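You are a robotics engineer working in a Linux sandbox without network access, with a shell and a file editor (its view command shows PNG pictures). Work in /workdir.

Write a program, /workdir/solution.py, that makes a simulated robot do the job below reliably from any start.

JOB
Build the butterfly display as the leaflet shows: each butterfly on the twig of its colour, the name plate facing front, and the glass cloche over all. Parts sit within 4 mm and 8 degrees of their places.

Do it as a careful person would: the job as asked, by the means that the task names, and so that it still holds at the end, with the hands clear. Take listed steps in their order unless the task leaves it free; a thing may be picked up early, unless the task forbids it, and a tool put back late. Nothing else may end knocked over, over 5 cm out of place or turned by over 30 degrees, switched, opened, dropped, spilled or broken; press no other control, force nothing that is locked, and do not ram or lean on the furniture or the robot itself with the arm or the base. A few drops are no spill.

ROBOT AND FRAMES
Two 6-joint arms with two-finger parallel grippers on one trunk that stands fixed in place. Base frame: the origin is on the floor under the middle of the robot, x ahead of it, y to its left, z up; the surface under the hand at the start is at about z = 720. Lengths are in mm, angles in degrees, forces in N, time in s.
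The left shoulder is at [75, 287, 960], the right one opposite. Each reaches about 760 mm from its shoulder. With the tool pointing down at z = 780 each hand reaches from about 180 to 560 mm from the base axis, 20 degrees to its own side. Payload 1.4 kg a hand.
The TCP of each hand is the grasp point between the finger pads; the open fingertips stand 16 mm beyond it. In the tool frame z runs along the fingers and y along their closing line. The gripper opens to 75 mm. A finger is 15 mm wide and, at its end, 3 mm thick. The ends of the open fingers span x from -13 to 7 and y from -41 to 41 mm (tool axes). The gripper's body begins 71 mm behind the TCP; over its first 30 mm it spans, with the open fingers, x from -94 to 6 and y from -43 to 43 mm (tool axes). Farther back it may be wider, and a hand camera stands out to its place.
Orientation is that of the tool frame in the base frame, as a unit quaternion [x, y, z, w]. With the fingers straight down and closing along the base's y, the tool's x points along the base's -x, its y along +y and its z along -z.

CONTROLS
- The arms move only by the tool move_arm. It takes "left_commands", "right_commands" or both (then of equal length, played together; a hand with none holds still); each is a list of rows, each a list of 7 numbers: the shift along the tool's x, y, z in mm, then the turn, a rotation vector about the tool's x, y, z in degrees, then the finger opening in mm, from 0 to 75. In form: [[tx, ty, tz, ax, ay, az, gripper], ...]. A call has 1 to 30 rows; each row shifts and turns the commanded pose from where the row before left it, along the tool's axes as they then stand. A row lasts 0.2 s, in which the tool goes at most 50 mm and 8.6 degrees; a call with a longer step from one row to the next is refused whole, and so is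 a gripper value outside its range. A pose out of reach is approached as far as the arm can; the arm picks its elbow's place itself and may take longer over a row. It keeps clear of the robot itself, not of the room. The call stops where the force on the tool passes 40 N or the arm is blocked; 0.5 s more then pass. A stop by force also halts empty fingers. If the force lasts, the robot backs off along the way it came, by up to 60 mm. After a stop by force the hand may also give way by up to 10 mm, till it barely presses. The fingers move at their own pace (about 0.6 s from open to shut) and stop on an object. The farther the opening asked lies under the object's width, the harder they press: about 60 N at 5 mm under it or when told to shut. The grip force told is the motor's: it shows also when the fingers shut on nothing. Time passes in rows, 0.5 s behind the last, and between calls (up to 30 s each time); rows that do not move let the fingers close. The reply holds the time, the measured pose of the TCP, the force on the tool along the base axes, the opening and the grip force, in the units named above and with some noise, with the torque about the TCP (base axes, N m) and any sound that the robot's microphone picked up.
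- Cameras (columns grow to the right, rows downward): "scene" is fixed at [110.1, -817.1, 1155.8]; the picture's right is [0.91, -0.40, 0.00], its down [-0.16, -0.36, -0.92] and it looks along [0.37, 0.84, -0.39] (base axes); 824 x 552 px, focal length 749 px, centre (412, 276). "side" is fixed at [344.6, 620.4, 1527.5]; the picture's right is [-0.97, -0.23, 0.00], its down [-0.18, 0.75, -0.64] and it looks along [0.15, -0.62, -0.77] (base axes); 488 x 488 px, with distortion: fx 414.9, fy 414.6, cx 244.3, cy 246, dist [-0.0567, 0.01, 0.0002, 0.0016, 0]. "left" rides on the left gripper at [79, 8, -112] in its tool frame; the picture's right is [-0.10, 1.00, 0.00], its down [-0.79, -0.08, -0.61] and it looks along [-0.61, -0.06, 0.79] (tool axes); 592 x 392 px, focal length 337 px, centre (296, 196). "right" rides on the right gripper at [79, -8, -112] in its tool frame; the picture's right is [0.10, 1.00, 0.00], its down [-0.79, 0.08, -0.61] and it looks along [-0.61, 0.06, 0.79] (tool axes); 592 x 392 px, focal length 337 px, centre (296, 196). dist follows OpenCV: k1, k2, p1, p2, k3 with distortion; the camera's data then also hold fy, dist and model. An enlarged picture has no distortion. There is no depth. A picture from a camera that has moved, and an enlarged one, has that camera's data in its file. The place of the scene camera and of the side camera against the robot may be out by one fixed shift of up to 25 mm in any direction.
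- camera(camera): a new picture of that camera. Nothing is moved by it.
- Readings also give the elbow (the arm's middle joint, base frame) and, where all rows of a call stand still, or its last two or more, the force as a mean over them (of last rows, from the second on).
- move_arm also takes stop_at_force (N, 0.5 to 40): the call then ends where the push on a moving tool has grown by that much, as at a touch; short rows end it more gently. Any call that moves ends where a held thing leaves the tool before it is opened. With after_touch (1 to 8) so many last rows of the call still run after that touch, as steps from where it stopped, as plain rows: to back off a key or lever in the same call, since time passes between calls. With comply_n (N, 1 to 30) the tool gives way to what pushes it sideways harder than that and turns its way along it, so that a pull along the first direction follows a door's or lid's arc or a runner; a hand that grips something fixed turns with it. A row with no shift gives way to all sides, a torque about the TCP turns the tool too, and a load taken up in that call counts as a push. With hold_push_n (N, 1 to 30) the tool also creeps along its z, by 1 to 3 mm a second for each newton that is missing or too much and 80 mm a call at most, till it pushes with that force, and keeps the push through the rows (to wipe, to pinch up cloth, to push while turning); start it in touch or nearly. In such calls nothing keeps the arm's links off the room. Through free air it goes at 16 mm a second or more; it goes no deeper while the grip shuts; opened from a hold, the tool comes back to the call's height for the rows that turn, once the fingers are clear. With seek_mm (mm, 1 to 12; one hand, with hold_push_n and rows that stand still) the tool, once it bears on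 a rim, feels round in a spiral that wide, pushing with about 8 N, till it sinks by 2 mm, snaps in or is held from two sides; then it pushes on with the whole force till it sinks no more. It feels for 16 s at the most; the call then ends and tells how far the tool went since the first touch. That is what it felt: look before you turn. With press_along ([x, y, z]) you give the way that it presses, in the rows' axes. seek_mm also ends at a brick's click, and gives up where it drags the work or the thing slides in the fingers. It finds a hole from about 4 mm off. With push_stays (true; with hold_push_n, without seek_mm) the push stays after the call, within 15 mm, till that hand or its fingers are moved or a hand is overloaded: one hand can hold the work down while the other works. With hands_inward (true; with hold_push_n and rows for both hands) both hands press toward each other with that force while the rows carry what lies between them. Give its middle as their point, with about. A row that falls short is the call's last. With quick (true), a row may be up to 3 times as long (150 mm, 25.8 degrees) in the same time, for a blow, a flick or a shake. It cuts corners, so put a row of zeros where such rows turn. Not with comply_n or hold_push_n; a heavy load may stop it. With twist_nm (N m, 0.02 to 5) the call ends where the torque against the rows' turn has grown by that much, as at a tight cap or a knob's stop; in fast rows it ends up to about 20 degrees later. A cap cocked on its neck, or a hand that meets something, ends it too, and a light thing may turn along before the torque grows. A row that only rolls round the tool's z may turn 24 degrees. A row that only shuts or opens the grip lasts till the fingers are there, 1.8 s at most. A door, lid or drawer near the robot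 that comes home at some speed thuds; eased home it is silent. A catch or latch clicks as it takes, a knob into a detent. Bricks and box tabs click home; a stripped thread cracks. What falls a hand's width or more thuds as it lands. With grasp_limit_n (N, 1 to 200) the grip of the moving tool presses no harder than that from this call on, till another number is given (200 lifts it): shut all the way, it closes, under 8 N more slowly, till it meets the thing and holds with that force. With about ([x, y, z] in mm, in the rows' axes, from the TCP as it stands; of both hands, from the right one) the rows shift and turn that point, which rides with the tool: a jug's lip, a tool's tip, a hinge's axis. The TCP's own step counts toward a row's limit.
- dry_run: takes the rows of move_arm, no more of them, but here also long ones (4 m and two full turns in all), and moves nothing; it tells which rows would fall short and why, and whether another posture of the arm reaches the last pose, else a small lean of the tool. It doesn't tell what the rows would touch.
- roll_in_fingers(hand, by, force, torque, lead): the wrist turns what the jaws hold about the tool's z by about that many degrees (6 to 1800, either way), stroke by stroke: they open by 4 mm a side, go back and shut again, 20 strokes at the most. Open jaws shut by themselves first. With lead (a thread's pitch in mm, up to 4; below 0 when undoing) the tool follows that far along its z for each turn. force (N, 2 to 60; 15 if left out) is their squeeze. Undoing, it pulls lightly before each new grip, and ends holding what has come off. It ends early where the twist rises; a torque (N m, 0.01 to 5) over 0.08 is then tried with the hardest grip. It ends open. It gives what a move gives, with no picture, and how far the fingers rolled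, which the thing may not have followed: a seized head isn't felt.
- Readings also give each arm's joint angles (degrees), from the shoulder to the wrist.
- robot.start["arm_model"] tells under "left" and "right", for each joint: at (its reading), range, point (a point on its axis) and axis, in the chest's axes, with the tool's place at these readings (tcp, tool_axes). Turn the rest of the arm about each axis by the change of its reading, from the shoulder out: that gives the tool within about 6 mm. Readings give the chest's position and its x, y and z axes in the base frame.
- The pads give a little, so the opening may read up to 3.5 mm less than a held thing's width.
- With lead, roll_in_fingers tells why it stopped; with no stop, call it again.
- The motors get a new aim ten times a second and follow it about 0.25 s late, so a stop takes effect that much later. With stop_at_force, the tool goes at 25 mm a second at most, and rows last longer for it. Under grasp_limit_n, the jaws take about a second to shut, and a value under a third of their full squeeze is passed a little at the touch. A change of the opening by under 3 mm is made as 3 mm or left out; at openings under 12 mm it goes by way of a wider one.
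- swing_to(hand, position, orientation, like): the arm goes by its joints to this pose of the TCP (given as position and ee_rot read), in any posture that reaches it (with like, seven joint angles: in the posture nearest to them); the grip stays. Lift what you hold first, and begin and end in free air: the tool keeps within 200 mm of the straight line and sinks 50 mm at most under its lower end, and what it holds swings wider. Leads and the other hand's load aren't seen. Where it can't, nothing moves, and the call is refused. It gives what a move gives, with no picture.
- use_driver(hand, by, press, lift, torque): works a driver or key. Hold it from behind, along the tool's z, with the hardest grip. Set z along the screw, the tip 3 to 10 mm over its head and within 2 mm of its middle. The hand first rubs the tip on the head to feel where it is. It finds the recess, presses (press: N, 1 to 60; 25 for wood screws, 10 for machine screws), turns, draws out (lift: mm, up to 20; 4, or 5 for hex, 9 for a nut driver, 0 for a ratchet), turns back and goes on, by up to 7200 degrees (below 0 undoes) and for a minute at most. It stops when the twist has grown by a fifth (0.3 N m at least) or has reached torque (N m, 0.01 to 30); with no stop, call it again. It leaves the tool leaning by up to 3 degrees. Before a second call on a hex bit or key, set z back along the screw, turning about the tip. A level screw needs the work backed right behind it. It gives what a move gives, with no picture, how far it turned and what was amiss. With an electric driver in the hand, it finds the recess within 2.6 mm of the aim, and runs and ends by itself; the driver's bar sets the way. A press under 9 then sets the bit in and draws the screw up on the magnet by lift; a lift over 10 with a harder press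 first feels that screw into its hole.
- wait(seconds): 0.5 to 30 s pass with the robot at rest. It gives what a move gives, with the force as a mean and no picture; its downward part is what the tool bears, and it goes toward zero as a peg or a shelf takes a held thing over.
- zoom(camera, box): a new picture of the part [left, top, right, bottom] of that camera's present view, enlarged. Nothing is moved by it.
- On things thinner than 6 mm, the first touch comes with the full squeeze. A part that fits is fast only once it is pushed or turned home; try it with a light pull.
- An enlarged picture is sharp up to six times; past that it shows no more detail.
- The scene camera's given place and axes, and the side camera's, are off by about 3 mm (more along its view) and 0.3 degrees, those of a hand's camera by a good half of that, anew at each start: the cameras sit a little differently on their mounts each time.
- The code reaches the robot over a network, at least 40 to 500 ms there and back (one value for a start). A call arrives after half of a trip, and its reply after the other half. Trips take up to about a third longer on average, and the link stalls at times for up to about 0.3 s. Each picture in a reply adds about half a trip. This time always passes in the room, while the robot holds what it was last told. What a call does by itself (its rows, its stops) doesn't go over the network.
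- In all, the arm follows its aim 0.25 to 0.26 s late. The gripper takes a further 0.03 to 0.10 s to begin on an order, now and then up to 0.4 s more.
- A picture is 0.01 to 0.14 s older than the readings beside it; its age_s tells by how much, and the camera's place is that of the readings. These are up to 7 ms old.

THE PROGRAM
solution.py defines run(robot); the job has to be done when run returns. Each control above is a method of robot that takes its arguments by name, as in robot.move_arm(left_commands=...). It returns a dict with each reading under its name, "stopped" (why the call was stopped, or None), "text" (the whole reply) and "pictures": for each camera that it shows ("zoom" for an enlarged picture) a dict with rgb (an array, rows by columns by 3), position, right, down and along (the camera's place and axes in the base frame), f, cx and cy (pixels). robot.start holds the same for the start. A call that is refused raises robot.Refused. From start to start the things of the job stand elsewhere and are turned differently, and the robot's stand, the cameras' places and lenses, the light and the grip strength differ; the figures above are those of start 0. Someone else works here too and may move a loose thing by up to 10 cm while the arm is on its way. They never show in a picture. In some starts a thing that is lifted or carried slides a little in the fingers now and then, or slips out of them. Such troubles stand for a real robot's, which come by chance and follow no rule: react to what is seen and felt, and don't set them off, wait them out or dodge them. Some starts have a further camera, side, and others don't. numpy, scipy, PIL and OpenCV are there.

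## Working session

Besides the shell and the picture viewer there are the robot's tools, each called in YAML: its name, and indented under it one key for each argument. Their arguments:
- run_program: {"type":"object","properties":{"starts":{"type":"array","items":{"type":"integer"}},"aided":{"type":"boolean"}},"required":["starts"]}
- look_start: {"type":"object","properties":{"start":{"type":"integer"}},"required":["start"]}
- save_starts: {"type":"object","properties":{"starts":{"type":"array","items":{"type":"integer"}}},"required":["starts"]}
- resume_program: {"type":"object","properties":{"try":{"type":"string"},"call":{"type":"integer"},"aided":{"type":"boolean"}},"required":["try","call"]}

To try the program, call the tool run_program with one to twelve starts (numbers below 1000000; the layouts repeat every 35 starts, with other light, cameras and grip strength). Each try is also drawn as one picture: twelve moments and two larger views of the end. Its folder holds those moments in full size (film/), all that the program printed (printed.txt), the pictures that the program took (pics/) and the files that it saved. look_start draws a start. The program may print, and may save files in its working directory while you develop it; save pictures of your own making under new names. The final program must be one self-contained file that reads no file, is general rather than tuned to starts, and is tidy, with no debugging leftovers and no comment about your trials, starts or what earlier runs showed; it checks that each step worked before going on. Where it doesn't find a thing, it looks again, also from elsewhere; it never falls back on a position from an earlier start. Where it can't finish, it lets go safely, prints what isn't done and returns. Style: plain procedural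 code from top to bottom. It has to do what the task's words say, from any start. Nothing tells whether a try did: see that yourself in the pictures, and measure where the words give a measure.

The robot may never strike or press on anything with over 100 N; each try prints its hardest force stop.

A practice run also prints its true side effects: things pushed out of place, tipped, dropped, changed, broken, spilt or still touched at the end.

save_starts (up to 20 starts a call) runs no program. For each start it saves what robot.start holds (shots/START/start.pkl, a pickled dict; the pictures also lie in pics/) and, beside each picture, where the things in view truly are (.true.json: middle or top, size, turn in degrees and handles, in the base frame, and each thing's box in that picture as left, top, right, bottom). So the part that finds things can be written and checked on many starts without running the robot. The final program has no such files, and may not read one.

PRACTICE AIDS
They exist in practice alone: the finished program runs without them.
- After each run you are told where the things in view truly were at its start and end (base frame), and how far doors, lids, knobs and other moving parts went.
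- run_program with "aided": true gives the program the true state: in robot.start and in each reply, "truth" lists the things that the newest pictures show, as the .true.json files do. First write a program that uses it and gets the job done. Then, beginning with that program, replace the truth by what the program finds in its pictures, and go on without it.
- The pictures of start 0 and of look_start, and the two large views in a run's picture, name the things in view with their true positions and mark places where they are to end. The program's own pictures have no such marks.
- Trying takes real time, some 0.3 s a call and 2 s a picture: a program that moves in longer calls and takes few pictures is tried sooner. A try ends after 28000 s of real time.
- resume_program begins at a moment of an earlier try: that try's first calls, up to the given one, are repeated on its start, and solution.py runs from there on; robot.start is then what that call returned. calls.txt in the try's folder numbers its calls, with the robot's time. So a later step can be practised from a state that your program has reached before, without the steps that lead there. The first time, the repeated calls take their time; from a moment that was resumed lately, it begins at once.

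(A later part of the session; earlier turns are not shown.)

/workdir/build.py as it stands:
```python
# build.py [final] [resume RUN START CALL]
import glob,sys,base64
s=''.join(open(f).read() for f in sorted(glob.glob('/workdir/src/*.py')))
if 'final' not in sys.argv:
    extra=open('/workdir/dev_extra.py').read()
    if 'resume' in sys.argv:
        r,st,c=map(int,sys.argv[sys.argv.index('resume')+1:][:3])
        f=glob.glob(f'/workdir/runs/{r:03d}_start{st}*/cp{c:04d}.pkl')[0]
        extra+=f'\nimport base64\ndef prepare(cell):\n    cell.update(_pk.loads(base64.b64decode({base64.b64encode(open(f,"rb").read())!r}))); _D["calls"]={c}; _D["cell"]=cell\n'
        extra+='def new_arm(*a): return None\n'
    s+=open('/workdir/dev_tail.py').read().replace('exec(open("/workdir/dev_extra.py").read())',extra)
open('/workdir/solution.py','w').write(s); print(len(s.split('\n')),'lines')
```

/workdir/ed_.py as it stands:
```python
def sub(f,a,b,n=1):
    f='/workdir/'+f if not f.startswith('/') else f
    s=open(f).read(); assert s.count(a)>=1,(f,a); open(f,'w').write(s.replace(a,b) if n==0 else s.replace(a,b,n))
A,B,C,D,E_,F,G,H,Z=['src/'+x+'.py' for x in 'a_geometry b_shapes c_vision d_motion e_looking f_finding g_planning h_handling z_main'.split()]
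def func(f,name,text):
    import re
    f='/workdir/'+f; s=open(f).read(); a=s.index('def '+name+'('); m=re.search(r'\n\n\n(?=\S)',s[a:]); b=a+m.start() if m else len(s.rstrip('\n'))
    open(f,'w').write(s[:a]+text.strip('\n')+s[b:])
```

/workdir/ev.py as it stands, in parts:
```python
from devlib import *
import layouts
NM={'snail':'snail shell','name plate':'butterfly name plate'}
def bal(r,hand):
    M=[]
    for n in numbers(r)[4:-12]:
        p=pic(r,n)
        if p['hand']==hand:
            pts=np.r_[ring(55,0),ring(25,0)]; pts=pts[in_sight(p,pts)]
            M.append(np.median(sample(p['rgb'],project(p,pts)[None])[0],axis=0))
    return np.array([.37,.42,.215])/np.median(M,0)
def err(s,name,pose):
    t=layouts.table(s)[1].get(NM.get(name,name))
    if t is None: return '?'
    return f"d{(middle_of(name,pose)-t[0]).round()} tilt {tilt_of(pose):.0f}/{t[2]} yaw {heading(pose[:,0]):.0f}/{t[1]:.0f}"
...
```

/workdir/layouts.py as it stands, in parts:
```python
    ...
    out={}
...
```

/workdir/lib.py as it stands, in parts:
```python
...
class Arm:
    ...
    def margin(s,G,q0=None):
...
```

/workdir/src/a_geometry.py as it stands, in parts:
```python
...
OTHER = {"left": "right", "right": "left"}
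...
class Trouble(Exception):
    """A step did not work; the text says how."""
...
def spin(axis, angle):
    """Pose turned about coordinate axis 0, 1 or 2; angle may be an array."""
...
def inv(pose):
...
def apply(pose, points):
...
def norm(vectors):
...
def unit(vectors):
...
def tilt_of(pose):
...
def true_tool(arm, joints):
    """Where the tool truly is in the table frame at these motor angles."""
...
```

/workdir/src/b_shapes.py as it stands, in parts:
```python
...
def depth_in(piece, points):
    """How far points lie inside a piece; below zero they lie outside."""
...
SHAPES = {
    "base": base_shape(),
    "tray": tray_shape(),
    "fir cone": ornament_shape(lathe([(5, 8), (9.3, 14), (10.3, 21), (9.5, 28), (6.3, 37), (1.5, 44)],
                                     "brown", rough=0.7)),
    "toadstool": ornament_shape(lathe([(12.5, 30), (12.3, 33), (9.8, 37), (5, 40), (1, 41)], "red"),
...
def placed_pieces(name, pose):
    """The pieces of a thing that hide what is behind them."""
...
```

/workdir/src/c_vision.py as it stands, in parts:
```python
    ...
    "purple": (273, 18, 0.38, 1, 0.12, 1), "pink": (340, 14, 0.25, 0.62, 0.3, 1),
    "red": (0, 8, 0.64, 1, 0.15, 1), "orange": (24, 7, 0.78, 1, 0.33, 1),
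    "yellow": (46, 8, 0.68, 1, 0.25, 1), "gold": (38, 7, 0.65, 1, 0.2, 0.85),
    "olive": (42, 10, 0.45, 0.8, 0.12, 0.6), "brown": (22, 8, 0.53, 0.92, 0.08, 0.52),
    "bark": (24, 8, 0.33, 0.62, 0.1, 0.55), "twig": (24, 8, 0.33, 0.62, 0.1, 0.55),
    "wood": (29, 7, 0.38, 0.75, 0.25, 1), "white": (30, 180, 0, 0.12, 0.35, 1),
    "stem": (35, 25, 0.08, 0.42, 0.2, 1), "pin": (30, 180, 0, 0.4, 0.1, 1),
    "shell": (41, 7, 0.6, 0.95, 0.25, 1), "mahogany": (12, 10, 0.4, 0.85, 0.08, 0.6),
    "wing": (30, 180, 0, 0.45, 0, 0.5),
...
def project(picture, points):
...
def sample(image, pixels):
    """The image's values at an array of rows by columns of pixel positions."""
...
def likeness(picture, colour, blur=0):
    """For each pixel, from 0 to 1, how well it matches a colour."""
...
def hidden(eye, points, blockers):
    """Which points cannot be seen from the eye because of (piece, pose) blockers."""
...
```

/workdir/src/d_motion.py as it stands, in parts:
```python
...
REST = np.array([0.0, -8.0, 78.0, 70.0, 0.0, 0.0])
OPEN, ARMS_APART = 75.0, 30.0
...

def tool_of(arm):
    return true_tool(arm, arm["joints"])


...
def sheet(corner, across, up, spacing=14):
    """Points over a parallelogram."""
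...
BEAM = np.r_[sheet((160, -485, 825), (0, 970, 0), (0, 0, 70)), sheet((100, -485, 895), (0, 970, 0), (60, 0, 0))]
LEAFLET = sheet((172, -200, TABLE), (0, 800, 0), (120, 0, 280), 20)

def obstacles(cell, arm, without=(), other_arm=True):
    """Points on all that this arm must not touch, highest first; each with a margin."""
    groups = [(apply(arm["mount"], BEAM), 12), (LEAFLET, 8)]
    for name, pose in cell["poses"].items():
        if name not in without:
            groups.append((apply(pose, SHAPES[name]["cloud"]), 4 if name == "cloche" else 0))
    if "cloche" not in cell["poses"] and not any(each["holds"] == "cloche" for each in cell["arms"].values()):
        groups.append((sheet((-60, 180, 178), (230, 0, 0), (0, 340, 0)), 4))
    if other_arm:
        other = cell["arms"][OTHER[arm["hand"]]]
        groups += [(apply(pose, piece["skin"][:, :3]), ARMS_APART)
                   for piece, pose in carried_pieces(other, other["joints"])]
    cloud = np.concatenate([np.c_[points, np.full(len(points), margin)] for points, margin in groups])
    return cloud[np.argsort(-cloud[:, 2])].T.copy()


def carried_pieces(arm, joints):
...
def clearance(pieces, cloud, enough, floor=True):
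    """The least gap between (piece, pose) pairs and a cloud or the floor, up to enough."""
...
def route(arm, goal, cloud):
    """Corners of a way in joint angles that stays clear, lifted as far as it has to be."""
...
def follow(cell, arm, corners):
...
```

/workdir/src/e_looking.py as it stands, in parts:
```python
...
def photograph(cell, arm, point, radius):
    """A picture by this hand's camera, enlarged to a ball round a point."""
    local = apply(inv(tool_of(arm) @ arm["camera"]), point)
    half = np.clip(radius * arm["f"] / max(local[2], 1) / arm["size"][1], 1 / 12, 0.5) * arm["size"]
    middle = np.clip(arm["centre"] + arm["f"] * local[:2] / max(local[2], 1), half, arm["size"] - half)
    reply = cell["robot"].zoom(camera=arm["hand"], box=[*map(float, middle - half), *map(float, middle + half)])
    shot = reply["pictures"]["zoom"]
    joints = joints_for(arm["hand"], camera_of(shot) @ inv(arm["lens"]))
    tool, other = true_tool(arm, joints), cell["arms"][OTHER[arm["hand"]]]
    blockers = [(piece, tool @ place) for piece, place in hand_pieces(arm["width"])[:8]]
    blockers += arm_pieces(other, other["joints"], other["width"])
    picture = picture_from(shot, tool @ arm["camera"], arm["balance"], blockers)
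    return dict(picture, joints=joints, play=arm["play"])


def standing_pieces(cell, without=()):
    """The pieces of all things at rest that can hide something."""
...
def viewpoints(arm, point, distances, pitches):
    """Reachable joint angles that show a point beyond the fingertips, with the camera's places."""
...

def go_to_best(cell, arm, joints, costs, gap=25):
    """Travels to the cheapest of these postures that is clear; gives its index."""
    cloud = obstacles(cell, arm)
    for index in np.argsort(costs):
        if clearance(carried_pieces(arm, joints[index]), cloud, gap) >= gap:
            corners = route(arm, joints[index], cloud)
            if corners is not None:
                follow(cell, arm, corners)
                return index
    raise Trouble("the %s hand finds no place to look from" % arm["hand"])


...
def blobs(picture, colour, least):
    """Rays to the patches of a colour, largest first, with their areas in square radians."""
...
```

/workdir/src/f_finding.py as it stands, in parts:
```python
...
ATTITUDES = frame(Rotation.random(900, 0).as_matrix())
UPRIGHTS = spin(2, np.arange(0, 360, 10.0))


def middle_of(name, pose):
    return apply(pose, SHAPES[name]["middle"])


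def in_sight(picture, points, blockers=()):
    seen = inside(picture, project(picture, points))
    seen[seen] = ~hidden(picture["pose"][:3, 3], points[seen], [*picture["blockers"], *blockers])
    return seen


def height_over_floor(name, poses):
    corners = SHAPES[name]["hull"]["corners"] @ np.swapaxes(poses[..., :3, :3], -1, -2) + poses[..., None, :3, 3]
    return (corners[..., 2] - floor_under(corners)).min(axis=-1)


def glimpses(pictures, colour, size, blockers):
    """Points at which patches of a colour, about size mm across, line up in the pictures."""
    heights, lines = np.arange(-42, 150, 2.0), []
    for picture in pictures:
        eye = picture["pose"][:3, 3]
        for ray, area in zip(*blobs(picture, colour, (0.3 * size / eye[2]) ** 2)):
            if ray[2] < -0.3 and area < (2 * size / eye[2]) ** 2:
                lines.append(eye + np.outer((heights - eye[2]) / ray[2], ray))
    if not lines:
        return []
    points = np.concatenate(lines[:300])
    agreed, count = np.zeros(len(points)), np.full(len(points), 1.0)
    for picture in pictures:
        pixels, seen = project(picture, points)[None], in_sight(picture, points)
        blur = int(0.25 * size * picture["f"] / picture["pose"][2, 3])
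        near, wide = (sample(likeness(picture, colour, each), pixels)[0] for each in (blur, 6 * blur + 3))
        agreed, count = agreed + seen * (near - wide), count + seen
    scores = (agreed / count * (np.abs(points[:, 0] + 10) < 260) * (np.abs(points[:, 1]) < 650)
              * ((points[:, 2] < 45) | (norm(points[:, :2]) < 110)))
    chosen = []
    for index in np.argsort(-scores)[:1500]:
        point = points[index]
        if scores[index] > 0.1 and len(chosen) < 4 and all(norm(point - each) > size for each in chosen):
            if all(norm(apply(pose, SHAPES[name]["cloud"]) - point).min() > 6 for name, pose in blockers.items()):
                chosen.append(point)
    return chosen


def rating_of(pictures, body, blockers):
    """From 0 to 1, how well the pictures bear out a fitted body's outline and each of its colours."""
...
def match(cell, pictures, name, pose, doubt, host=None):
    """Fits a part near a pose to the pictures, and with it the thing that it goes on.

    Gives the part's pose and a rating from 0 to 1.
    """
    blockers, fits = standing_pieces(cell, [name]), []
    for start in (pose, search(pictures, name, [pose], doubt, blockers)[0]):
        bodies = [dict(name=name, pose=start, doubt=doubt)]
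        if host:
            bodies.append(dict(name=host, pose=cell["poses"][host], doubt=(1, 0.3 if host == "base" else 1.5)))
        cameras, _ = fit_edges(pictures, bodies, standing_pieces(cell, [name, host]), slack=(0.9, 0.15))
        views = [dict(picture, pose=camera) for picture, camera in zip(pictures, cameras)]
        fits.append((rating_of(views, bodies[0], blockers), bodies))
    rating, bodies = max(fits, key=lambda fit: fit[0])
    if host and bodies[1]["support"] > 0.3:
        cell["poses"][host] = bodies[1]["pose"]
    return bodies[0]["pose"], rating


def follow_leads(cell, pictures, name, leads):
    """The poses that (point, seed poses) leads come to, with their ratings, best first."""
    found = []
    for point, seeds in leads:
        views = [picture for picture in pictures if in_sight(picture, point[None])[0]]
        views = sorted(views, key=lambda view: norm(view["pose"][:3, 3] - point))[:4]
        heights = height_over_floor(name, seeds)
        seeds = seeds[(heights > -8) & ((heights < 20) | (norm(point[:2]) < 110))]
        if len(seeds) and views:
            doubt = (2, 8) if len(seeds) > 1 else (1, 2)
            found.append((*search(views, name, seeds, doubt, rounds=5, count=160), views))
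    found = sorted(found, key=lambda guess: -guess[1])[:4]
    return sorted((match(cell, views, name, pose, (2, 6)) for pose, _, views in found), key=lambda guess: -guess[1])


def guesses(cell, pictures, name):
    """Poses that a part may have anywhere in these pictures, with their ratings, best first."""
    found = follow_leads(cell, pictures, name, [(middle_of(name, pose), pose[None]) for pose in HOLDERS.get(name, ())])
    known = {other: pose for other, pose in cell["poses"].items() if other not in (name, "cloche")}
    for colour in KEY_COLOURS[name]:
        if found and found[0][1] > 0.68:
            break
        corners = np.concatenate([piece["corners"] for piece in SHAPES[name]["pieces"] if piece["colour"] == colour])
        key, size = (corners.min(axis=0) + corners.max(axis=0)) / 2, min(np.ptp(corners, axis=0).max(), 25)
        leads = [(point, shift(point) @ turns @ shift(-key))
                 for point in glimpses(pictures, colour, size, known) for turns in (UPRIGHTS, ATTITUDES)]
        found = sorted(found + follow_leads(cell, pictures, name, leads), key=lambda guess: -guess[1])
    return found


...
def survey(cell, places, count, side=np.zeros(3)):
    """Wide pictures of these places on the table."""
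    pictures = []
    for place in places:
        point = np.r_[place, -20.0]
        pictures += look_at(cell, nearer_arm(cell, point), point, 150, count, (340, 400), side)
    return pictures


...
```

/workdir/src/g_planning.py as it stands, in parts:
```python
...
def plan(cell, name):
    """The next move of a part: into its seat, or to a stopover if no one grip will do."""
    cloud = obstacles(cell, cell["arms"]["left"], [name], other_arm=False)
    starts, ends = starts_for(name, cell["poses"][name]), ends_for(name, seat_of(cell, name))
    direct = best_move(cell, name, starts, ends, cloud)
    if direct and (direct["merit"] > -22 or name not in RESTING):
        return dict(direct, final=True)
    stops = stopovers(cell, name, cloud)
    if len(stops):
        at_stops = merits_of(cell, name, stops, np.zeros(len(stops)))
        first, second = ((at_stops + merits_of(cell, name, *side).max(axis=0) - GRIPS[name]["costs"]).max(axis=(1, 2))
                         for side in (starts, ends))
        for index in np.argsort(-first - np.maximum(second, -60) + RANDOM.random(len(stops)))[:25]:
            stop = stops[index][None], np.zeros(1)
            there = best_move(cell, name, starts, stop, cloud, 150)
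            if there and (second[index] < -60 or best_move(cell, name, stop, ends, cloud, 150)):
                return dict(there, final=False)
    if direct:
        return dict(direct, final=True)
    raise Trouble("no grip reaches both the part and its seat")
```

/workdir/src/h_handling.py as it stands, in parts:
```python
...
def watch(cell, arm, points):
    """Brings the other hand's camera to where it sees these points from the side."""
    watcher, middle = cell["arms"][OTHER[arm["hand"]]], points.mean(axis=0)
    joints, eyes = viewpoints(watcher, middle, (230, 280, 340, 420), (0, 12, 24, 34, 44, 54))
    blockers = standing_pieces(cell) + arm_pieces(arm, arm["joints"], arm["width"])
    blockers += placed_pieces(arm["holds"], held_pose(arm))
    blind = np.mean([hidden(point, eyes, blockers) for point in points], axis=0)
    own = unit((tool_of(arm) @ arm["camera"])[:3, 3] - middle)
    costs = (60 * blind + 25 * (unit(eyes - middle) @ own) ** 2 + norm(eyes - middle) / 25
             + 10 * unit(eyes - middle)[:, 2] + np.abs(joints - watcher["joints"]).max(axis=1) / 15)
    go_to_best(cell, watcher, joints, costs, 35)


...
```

```bash
cd /workdir && cat > ed.py <<'EOF'
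from ed_ import *
# --- motion: other arm gives way
func(D,'obstacles','''
def obstacles(cell, arm, without=(), other_at=None):
    """Points on all that this arm must not touch, highest first; each with a margin.

    The other arm counts as standing at the joint angles other_at, if they are given.
    """
    groups = [(apply(arm["mount"], BEAM), 12), (LEAFLET, 8)]
    for name, pose in cell["poses"].items():
        if name not in without:
            groups.append((apply(pose, SHAPES[name]["cloud"]), 4 if name == "cloche" else 0))
    if "cloche" not in cell["poses"] and not any(each["holds"] == "cloche" for each in cell["arms"].values()):
        groups.append((sheet((-60, 180, 178), (230, 0, 0), (0, 340, 0)), 4))
    if other_at is not None:
        groups += [(apply(pose, piece["skin"][:, :3]), ARMS_APART)
                   for piece, pose in carried_pieces(other_arm(cell, arm), other_at)]
    cloud = np.concatenate([np.c_[points, np.full(len(points), margin)] for points, margin in groups])
    return cloud[np.argsort(-cloud[:, 2])].T.copy()
''')
sub(D,'''def tool_of(arm):''','''def other_arm(cell, arm):
    return cell["arms"][OTHER[arm["hand"]]]


def tool_of(arm):''')
func(D,'travel','''
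def stand_back(cell, arm):
    """Takes an empty hand to its resting place, if there is a way."""
    if not arm["holds"] and np.abs(arm["joints"] - REST).max() > 5:
        corners = route(arm, REST, obstacles(cell, arm, other_at=other_arm(cell, arm)["joints"]))
        if corners is not None:
            follow(cell, arm, corners)


def try_travel(cell, arm, goal):
    """Takes the arm to these joint angles, if there is a way; the other arm makes room."""
    other = other_arm(cell, arm)
    cloud = obstacles(cell, arm, other_at=other["joints"])
    crowded = clearance(carried_pieces(arm, goal), cloud[:, cloud[3] == ARMS_APART], 30, False) < 30
    corners = None if crowded and not other["holds"] else route(arm, goal, cloud)
    if corners is None and not other["holds"]:
        stand_back(cell, other)
        corners = route(arm, goal, obstacles(cell, arm, other_at=other["joints"]))
    if corners is not None:
        follow(cell, arm, corners)
    return corners is not None


def travel(cell, arm, goal):
    if not try_travel(cell, arm, goal):
        raise Trouble("there is no clear way for the %s arm" % arm["hand"])
''')
func(E_,'go_to_best','''
def go_to_best(cell, arm, joints, costs, gap=25):
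    """Travels to the cheapest of these postures that is clear; gives its index."""
    other = other_arm(cell, arm)
    cloud = obstacles(cell, arm, other_at=other["joints"] if other["holds"] else REST)
    clear = (index for index in np.argsort(costs) if clearance(carried_pieces(arm, joints[index]), cloud, gap) >= gap)
    for index in itertools.islice(clear, 8):
        if try_travel(cell, arm, joints[index]):
            return index
    raise Trouble("the %s hand finds no place to look from" % arm["hand"])
''')
sub(E_,'''    pictures = []
    for _ in range(count):
        joints, eyes = viewpoints(arm, point, distances, (-8, 4, 14, 24, 34))
        costs = (np.abs(joints - arm["joints"]).max(axis=1) / 8 + norm(eyes - point) / 12
                 - 70 * np.minimum(unit(eyes - point) @ side, 0.6))''','''    pictures, other = [], other_arm(cell, arm)
    if norm(tool_of(other)[:2, 3] - point[:2]) < 260:
        stand_back(cell, other)
    joints, eyes = viewpoints(arm, point, distances, (-8, 4, 14, 24, 34))
    blind = hidden(point, eyes, [(piece, pose) for piece, pose in standing_pieces(cell)
                                 if depth_in(piece, apply(inv(pose), [point]))[0] < -3])
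    for _ in range(count):
        costs = (np.abs(joints - arm["joints"]).max(axis=1) / 8 + norm(eyes - point) / 12 + 25 * blind
                 - 70 * np.minimum(unit(eyes - point) @ side, 0.6))''')
sub(E_,'tool, other = true_tool(arm, joints), cell["arms"][OTHER[arm["hand"]]]','tool, other = true_tool(arm, joints), other_arm(cell, arm)')
sub(G,'obstacles(cell, cell["arms"]["left"], [name], other_arm=False)','obstacles(cell, cell["arms"]["left"], [name])')
sub(H,'watcher, middle = cell["arms"][OTHER[arm["hand"]]], points.mean(axis=0)','watcher, middle = other_arm(cell, arm), points.mean(axis=0)')
# --- colours
sub(C,'"brown": (22, 8, 0.53, 0.92, 0.08, 0.52)','"brown": (24, 5, 0.53, 0.88, 0.08, 0.48)')
sub(C,'"bark": (24, 8, 0.33, 0.62, 0.1, 0.55), "twig": (24, 8, 0.33, 0.62, 0.1, 0.55)','"bark": (27, 7, 0.33, 0.62, 0.1, 0.55), "twig": (27, 7, 0.33, 0.62, 0.1, 0.55)')
sub(C,'"wood": (29, 7, 0.38, 0.75, 0.25, 1), "white": (30, 180, 0, 0.12, 0.35, 1)','"wood": (31, 6, 0.38, 0.7, 0.25, 1), "white": (30, 180, 0, 0.17, 0.35, 1)')
sub(C,'"gold": (38, 7, 0.65, 1, 0.2, 0.85)','"gold": (40, 6, 0.6, 0.9, 0.2, 0.85)')
sub(C,'"shell": (41, 7, 0.6, 0.95, 0.25, 1), "mahogany": (12, 10','"shell": (43, 6, 0.62, 0.9, 0.25, 1), "mahogany": (16, 8')
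sub(C,'"red": (0, 8, 0.64','"red": (4, 10, 0.64')
sub(C,'"orange": (24, 7, 0.78','"orange": (25, 7, 0.74')
sub(C,'"yellow": (46, 8, 0.68','"yellow": (47, 8, 0.62')
# --- finding
func(F,'glimpses','''
def glimpses(pictures, colour, size, known):
    """Points at which patches of a colour, about size mm across, line up in the pictures."""
    heights, lines = np.arange(-42, 150, 2.0), []
    alike = [(pose @ piece["middle"])[:3] for name, place in known.items()
             for piece, pose in placed_pieces(name, place) if piece["colour"] == colour]
    for picture in pictures:
        eye = picture["pose"][:3, 3]
        for ray, area in zip(*blobs(picture, colour, (0.3 * size / eye[2]) ** 2)):
            explained = any(norm(np.cross(point - eye, ray)) < 7 for point in alike)
            if ray[2] < -0.3 and area < (2 * size / eye[2]) ** 2 and not explained:
                lines.append(eye + np.outer((heights - eye[2]) / ray[2], ray))
    if not lines:
        return []
    points = np.concatenate(lines[:300])
    agreed, count = np.zeros(len(points)), np.full(len(points), 1.0)
    for picture in pictures:
        pixels, seen = project(picture, points)[None], in_sight(picture, points)
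        blur = int(0.25 * size * picture["f"] / picture["pose"][2, 3])
        near, wide = (sample(likeness(picture, colour, each), pixels)[0] for each in (blur, 6 * blur + 3))
        agreed, count = agreed + seen * (near - wide), count + seen
    scores = (agreed / count * (np.abs(points[:, 0] + 10) < 280) * (np.abs(points[:, 1]) < 650)
              * ((points[:, 2] < 45) | (norm(points[:, :2]) < 110)))
    chosen = []
    for index in np.argsort(-scores)[:1500]:
        point = points[index]
        if scores[index] > 0.1 and len(chosen) < 6 and all(norm(point - each) > size for each in chosen):
            if all(norm(apply(pose, SHAPES[name]["cloud"]) - point).min() > 6
                   for name, pose in known.items() if name != "tray"):
                chosen.append(point)
    return chosen
''')
sub(F,'''UPRIGHTS = spin(2, np.arange(0, 360, 10.0))
''','''UPRIGHTS = spin(2, np.arange(0, 360, 10.0))
STABLE_TILTS = {"fir cone": (0, 90), "snail": (0, 90), "toadstool": (0, 76, 156)}


def attitudes_of(name):
    """Sets of attitudes in which a part may lie."""
    if name in STABLE_TILTS:
        return [UPRIGHTS @ spin(1, tilt) for tilt in STABLE_TILTS[name]]
    return [UPRIGHTS, ATTITUDES]


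def plausibility(name, pose):
    """Below 1 for a pose in which a part would not rest by itself."""
    unsteady = min(abs(tilt_of(pose) - tilt) for tilt in STABLE_TILTS.get(name, [tilt_of(pose)]))
    return np.interp(unsteady, (15, 35), (1, 0.75))
''')
sub(F,'for turns in (UPRIGHTS, ATTITUDES)]','for turns in attitudes_of(name)]')
sub(F,'fits.append((rating_of(views, bodies[0], blockers), bodies))','fits.append((rating_of(views, bodies[0], blockers) * plausibility(name, bodies[0]["pose"]), bodies))')
sub(F,'''    found = sorted(found, key=lambda guess: -guess[1])[:4]''','''    found = sorted(found, key=lambda guess: -guess[1])[:5]''')
EOF
python3 ed.py && python3 ev.py 2>&1 | cut -c1-150
```

```text
1 lower branch 2.9s [0.71 0.34 0.29 0.29 0.25] d[-1.  1. -0.] tilt 35/36 yaw -6/-6
1 upper branch 3.8s [0.71 0.71 0.7  0.7  0.61] d[-1.  1. -1.] tilt 0/0 yaw -133/-134
1 toadstool 1.4s [0.69 0.34 0.3  0.29 0.23] d[-2.  0. -1.] tilt 1/0 yaw 60/-177
1 snail 1.1s [0.79 0.72 0.55 0.43] d[-4. -0.  2.] tilt 9/0 yaw -74/-145
1 fir cone 1.1s [0.89 0.67 0.63 0.57 0.24] d[-2.  1.  1.] tilt 2/0 yaw 120/-25
2 lower branch 3.1s [0.85 0.85 0.85 0.85 0.45] d[ 1.  0. -1.] tilt 0/0 yaw 0/0
2 upper branch 3.4s [0.76 0.75 0.75 0.75 0.74] d[ 4. -3. -2.] tilt 0/0 yaw -82/-82
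2 toadstool 1.4s [0.84 0.49 0.4  0.31 0.13] d[ 3.  0. -2.] tilt 76/76 yaw -62/-12
2 snail 1.4s [0.88 0.82 0.7  0.66 0.55] d[2. 1. 0.] tilt 6/0 yaw 72/119
2 fir cone 0.7s [0.9  0.69 0.63] d[ 2.  1. -0.] tilt 1/0 yaw 99/94
7 lower branch 2.7s [0.81 0.81 0.81 0.49 0.49] d[ 0. -0. -0.] tilt 1/0 yaw 0/0
7 upper branch 4.3s [0.79 0.78 0.78 0.78 0.78] d[ 1. -1. -1.] tilt 0/0 yaw -149/-148
7 toadstool 1.3s [0.68 0.46 0.46 0.43 0.31] d[-0.  0. -2.] tilt 10/0 yaw -69/-57
7 snail 1.4s [0.85 0.84 0.7  0.53 0.31] d[ 2. -1.  1.] tilt 8/0 yaw -46/19
7 fir cone 1.1s [0.91 0.69 0.67 0.54 0.  ] d[ 1. -0.  0.] tilt 1/0 yaw -39/46
11 lower branch 1.0s [0.77 0.76 0.65 0.48 0.34] d[-1.  2.  2.] tilt 43/43 yaw -115/-124
11 upper branch 2.1s [0.77 0.77 0.77 0.76 0.63] d[0. 2. 1.] tilt 0/0 yaw -34/-34
11 toadstool 0.5s [0.86 0.69 0.54 0.38] d[-1.  0.  2.] tilt 156/156 yaw 108/132
11 snail 1.5s [0.83 0.83 0.81 0.69 0.67] d[-1.  5. -1.] tilt 5/0 yaw 103/169
11 fir cone 1.0s [0.86 0.65 0.63 0.62 0.51] d[ 1.  2. -0.] tilt 15/0 yaw 51/-14
13 lower branch 2.2s [0.78 0.57 0.54 0.45 0.43] d[-2.  1. -1.] tilt 33/32 yaw -98/-89
13 upper branch 7.0s [0.69 0.69 0.68 0.63 0.62 0.62 0.61 0.58 0.21 0.14] d[-3.  2. -0.] tilt 51/50 yaw 108/118
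13 toadstool 0.8s [0.6  0.59 0.49 0.29] d[-4. -1. -4.] tilt 12/0 yaw 9/-61
13 snail 1.0s [0.87 0.73 0.71 0.39 0.25] d[-2. -2.  2.] tilt 3/0 yaw 47/-81
13 fir cone 1.0s [0.9  0.58 0.44 0.4  0.35] d[-3.  0.  0.] tilt 1/0 yaw 124/-66
15 lower branch 1.5s [0.73 0.55 0.47 0.46 0.46] d[ 1.  1. -1.] tilt 35/35 yaw -165/-176
15 upper branch 1.4s [0.86 0.86 0.86 0.38 0.37] d[ 0.  1. -0.] tilt 0/0 yaw -175/-175
15 toadstool 1.1s [0.69 0.44 0.43 0.38 0.34] d[-1. -1. -1.] tilt 12/0 yaw 1/-73
15 snail 0.7s [0.82 0.67 0.62 0.46 0.42] d[1. 2. 1.] tilt 10/0 yaw -144/80
15 fir cone 0.9s [0.91 0.69 0.53 0.42 0.  ] d[ 1.  0. -0.] tilt 91/90 yaw 109/15
18 lower branch 2.3s [0.85 0.85 0.36 0.35 0.31] d[-1.  1. -1.] tilt 92/92 yaw 179/1
18 upper branch 3.1s [0.87 0.87 0.87 0.87 0.86] d[-1.  0. -1.] tilt 0/0 yaw 2/2
18 toadstool 1.3s [0.79 0.5  0.36 0.33 0.08] d[-0.  2. -4.] tilt 1/0 yaw 12/-23
18 snail 1.0s [0.58 0.58 0.57 0.56 0.41] d[-10.  -0.   2.] tilt 57/0 yaw -31/168
18 fir cone 1.1s [0.87 0.65 0.6  0.56 0.42] d[-1.  1. -2.] tilt 3/0 yaw 106/-19
```

```bash
cd /workdir && python3 build.py
```

```text
1652 lines
```

run_program:
  starts: [0,7,9]

```text
start 0: the program ran to its end; ended at 613 s after 437 calls; force stops 0; side effects: flutter board is still touched; picture: runs/016_start0/film.png
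truly, at the start (base frame, mm): round cloche base middle [496.0, -50.0, 747.0], turned -90.0 degrees; lower branch middle [428.0, 141.0, 765.0], turned -90.0 degrees; blue butterfly middle [474.0, -310.0, 763.0], turned -90.0 degrees; orange butterfly middle [549.0, -340.0, 763.0], turned -90.0 degrees; white butterfly middle [399.0, -354.0, 763.0], turned -90.0 degrees; green butterfly middle [550.0, -190.0, 763.0], turned -90.0 degrees; upper branch middle [336.0, 126.0, 764.0], turned -72.0 degrees; yellow butterfly middle [399.0, -429.0, 763.0], turned -90.0 degrees; red butterfly middle [550.0, -265.0, 763.0], turned -90.0 degrees; pink butterfly middle [399.0, -279.0, 763.0], turned -90.0 degrees; teal butterfly middle [474.0, -385.0, 763.0], turned -90.0 degrees; purple butterfly middle [475.0, -235.0, 763.0], turned -90.0 degrees; snail shell middle [435.0, 267.0, 744.0], turned -57.0 degrees; toadstool middle [363.0, 394.0, 750.0], turned -180.0 degrees; fir cone middle [348.0, 285.0, 751.0], turned 143.0 degrees; butterfly name plate middle [356.0, -49.0, 748.0], turned -90.0 degrees
truly, at the end (base frame, mm): round cloche base middle [496.0, -50.0, 747.0], turned -90.0 degrees; lower branch middle [516.0, -50.0, 784.0], turned -92.0 degrees; blue butterfly middle [502.0, 4.0, 816.0], turned -80.0 degrees; orange butterfly middle [549.0, -340.0, 763.0], turned -90.0 degrees; white butterfly middle [541.0, -24.0, 816.0], turned -80.0 degrees; green butterfly middle [550.0, -190.0, 763.0], turned -90.0 degrees; upper branch middle [336.0, 126.0, 764.0], turned -72.0 degrees; yellow butterfly middle [399.0, -429.0, 763.0], turned -90.0 degrees; red butterfly middle [550.0, -265.0, 763.0], turned -90.0 degrees; pink butterfly middle [400.0, -279.0, 763.0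], turned -90.0 degrees; teal butterfly middle [474.0, -385.0, 763.0], turned -90.0 degrees; purple butterfly middle [475.0, -235.0, 763.0], turned -90.0 degrees; snail shell middle [462.0, -49.0, 773.0], turned -85.0 degrees; toadstool middle [462.0, -6.0, 778.0], turned -180.0 degrees; fir cone middle [462.0, -93.0, 779.0], turned 140.0 degrees; butterfly name plate middle [436.0, -49.0, 771.0], turned -90.0 degrees
<run_path>.Trouble: it is not held properly
calls 437 robot time 613 real 809

start 7: the program ran to its end; ended at 1133 s after 738 calls; force stops 0; side effects: none; picture: runs/016_start7/film.png
truly, at the start (base frame, mm): round cloche base middle [419.0, -159.0, 747.0], turned -90.0 degrees; lower branch middle [350.0, 31.0, 765.0], turned -90.0 degrees; blue butterfly middle [400.0, -419.0, 763.0], turned -90.0 degrees; orange butterfly middle [476.0, -449.0, 763.0], turned -90.0 degrees; white butterfly middle [326.0, -464.0, 763.0], turned -90.0 degrees; green butterfly middle [475.0, -299.0, 763.0], turned -90.0 degrees; upper branch middle [439.0, 47.0, 764.0], turned 122.0 degrees; yellow butterfly middle [326.0, -539.0, 763.0], turned -90.0 degrees; red butterfly middle [475.0, -374.0, 763.0], turned -90.0 degrees; pink butterfly middle [325.0, -389.0, 763.0], turned -90.0 degrees; teal butterfly middle [401.0, -494.0, 763.0], turned -90.0 degrees; purple butterfly middle [400.0, -344.0, 763.0], turned -90.0 degrees; snail shell middle [342.0, 322.0, 735.0], turned -71.0 degrees; toadstool middle [280.0, 246.0, 750.0], turned -147.0 degrees; fir cone middle [275.0, 128.0, 751.0], turned -44.0 degrees; butterfly name plate middle [279.0, -159.0, 748.0], turned -90.0 degrees
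truly, at the end (base frame, mm): round cloche base middle [419.0, -159.0, 747.0], turned -90.0 degrees; lower branch middle [439.0, -159.0, 784.0], turned -91.0 degrees; blue butterfly middle [424.0, -105.0, 816.0], turned -91.0 degrees; orange butterfly middle [424.0, -211.0, 816.0], turned -94.0 degrees; white butterfly middle [466.0, -134.0, 816.0], turned -94.0 degrees; green butterfly middle [464.0, -183.0, 816.0], turned -91.0 degrees; upper branch middle [420.0, -158.0, 837.0], turned -92.0 degrees; yellow butterfly middle [397.0, -129.0, 870.0], turned -93.0 degrees; red butterfly middle [396.0, -188.0, 870.0], turned -91.0 degrees; pink butterfly middle [445.0, -127.0, 870.0], turned -95.0 degrees; teal butterfly middle [442.0, -194.0, 870.0], turned -93.0 degrees; purple butterfly middle [423.0, -157.0, 889.0], turned -93.0 degrees; snail shell middle [385.0, -159.0, 773.0], turned 144.0 degrees; toadstool middle [386.0, -116.0, 778.0], turned -105.0 degrees; fir cone middle [386.0, -202.0, 779.0], turned -17.0 degrees; butterfly name plate middle [360.0, -159.0, 771.0], turned -89.0 degrees
calls 738 robot time 1132 real 1400

start 9: the program ran to its end; ended at 346 s after 218 calls; force stops 0; side effects: none; picture: runs/016_start9/film.png
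truly, at the start (base frame, mm): round cloche base middle [431.0, -158.0, 747.0], turned -90.0 degrees; lower branch middle [362.0, 32.0, 765.0], turned -90.0 degrees; blue butterfly middle [410.0, -418.0, 763.0], turned -90.0 degrees; orange butterfly middle [485.0, -448.0, 763.0], turned -90.0 degrees; white butterfly middle [335.0, -463.0, 763.0], turned -90.0 degrees; green butterfly middle [485.0, -298.0, 763.0], turned -90.0 degrees; upper branch middle [470.0, 27.0, 764.0], turned -90.0 degrees; yellow butterfly middle [335.0, -538.0, 763.0], turned -90.0 degrees; red butterfly middle [485.0, -373.0, 763.0], turned -90.0 degrees; pink butterfly middle [335.0, -388.0, 763.0], turned -90.0 degrees; teal butterfly middle [410.0, -493.0, 763.0], turned -90.0 degrees; purple butterfly middle [410.0, -343.0, 763.0], turned -90.0 degrees; snail shell middle [340.0, 325.0, 735.0], turned 58.0 degrees; toadstool middle [369.0, 148.0, 750.0], turned -90.0 degrees; fir cone middle [299.0, 275.0, 751.0], turned 70.0 degrees; butterfly name plate middle [291.0, -158.0, 748.0], turned -90.0 degrees
truly, at the end (base frame, mm): round cloche base middle [431.0, -158.0, 747.0], turned -90.0 degrees; lower branch middle [362.0, 32.0, 765.0], turned -90.0 degrees; blue butterfly middle [410.0, -418.0, 763.0], turned -90.0 degrees; orange butterfly middle [485.0, -448.0, 763.0], turned -90.0 degrees; white butterfly middle [335.0, -463.0, 763.0], turned -90.0 degrees; green butterfly middle [485.0, -298.0, 763.0], turned -90.0 degrees; upper branch middle [470.0, 27.0, 764.0], turned -90.0 degrees; yellow butterfly middle [335.0, -538.0, 763.0], turned -90.0 degrees; red butterfly middle [485.0, -373.0, 763.0], turned -90.0 degrees; pink butterfly middle [335.0, -388.0, 763.0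], turned -90.0 degrees; teal butterfly middle [410.0, -493.0, 763.0], turned -90.0 degrees; purple butterfly middle [410.0, -343.0, 763.0], turned -90.0 degrees; snail shell middle [397.0, -158.0, 773.0], turned -66.0 degrees; toadstool middle [432.0, 105.0, 739.0], turned 50.0 degrees; fir cone middle [397.0, -202.0, 779.0], turned 6.0 degrees; butterfly name plate middle [291.0, -158.0, 748.0], turned -90.0 degrees
<run_path>.Trouble: no grip reaches both the part and its seat
calls 218 robot time 346 real 449
```

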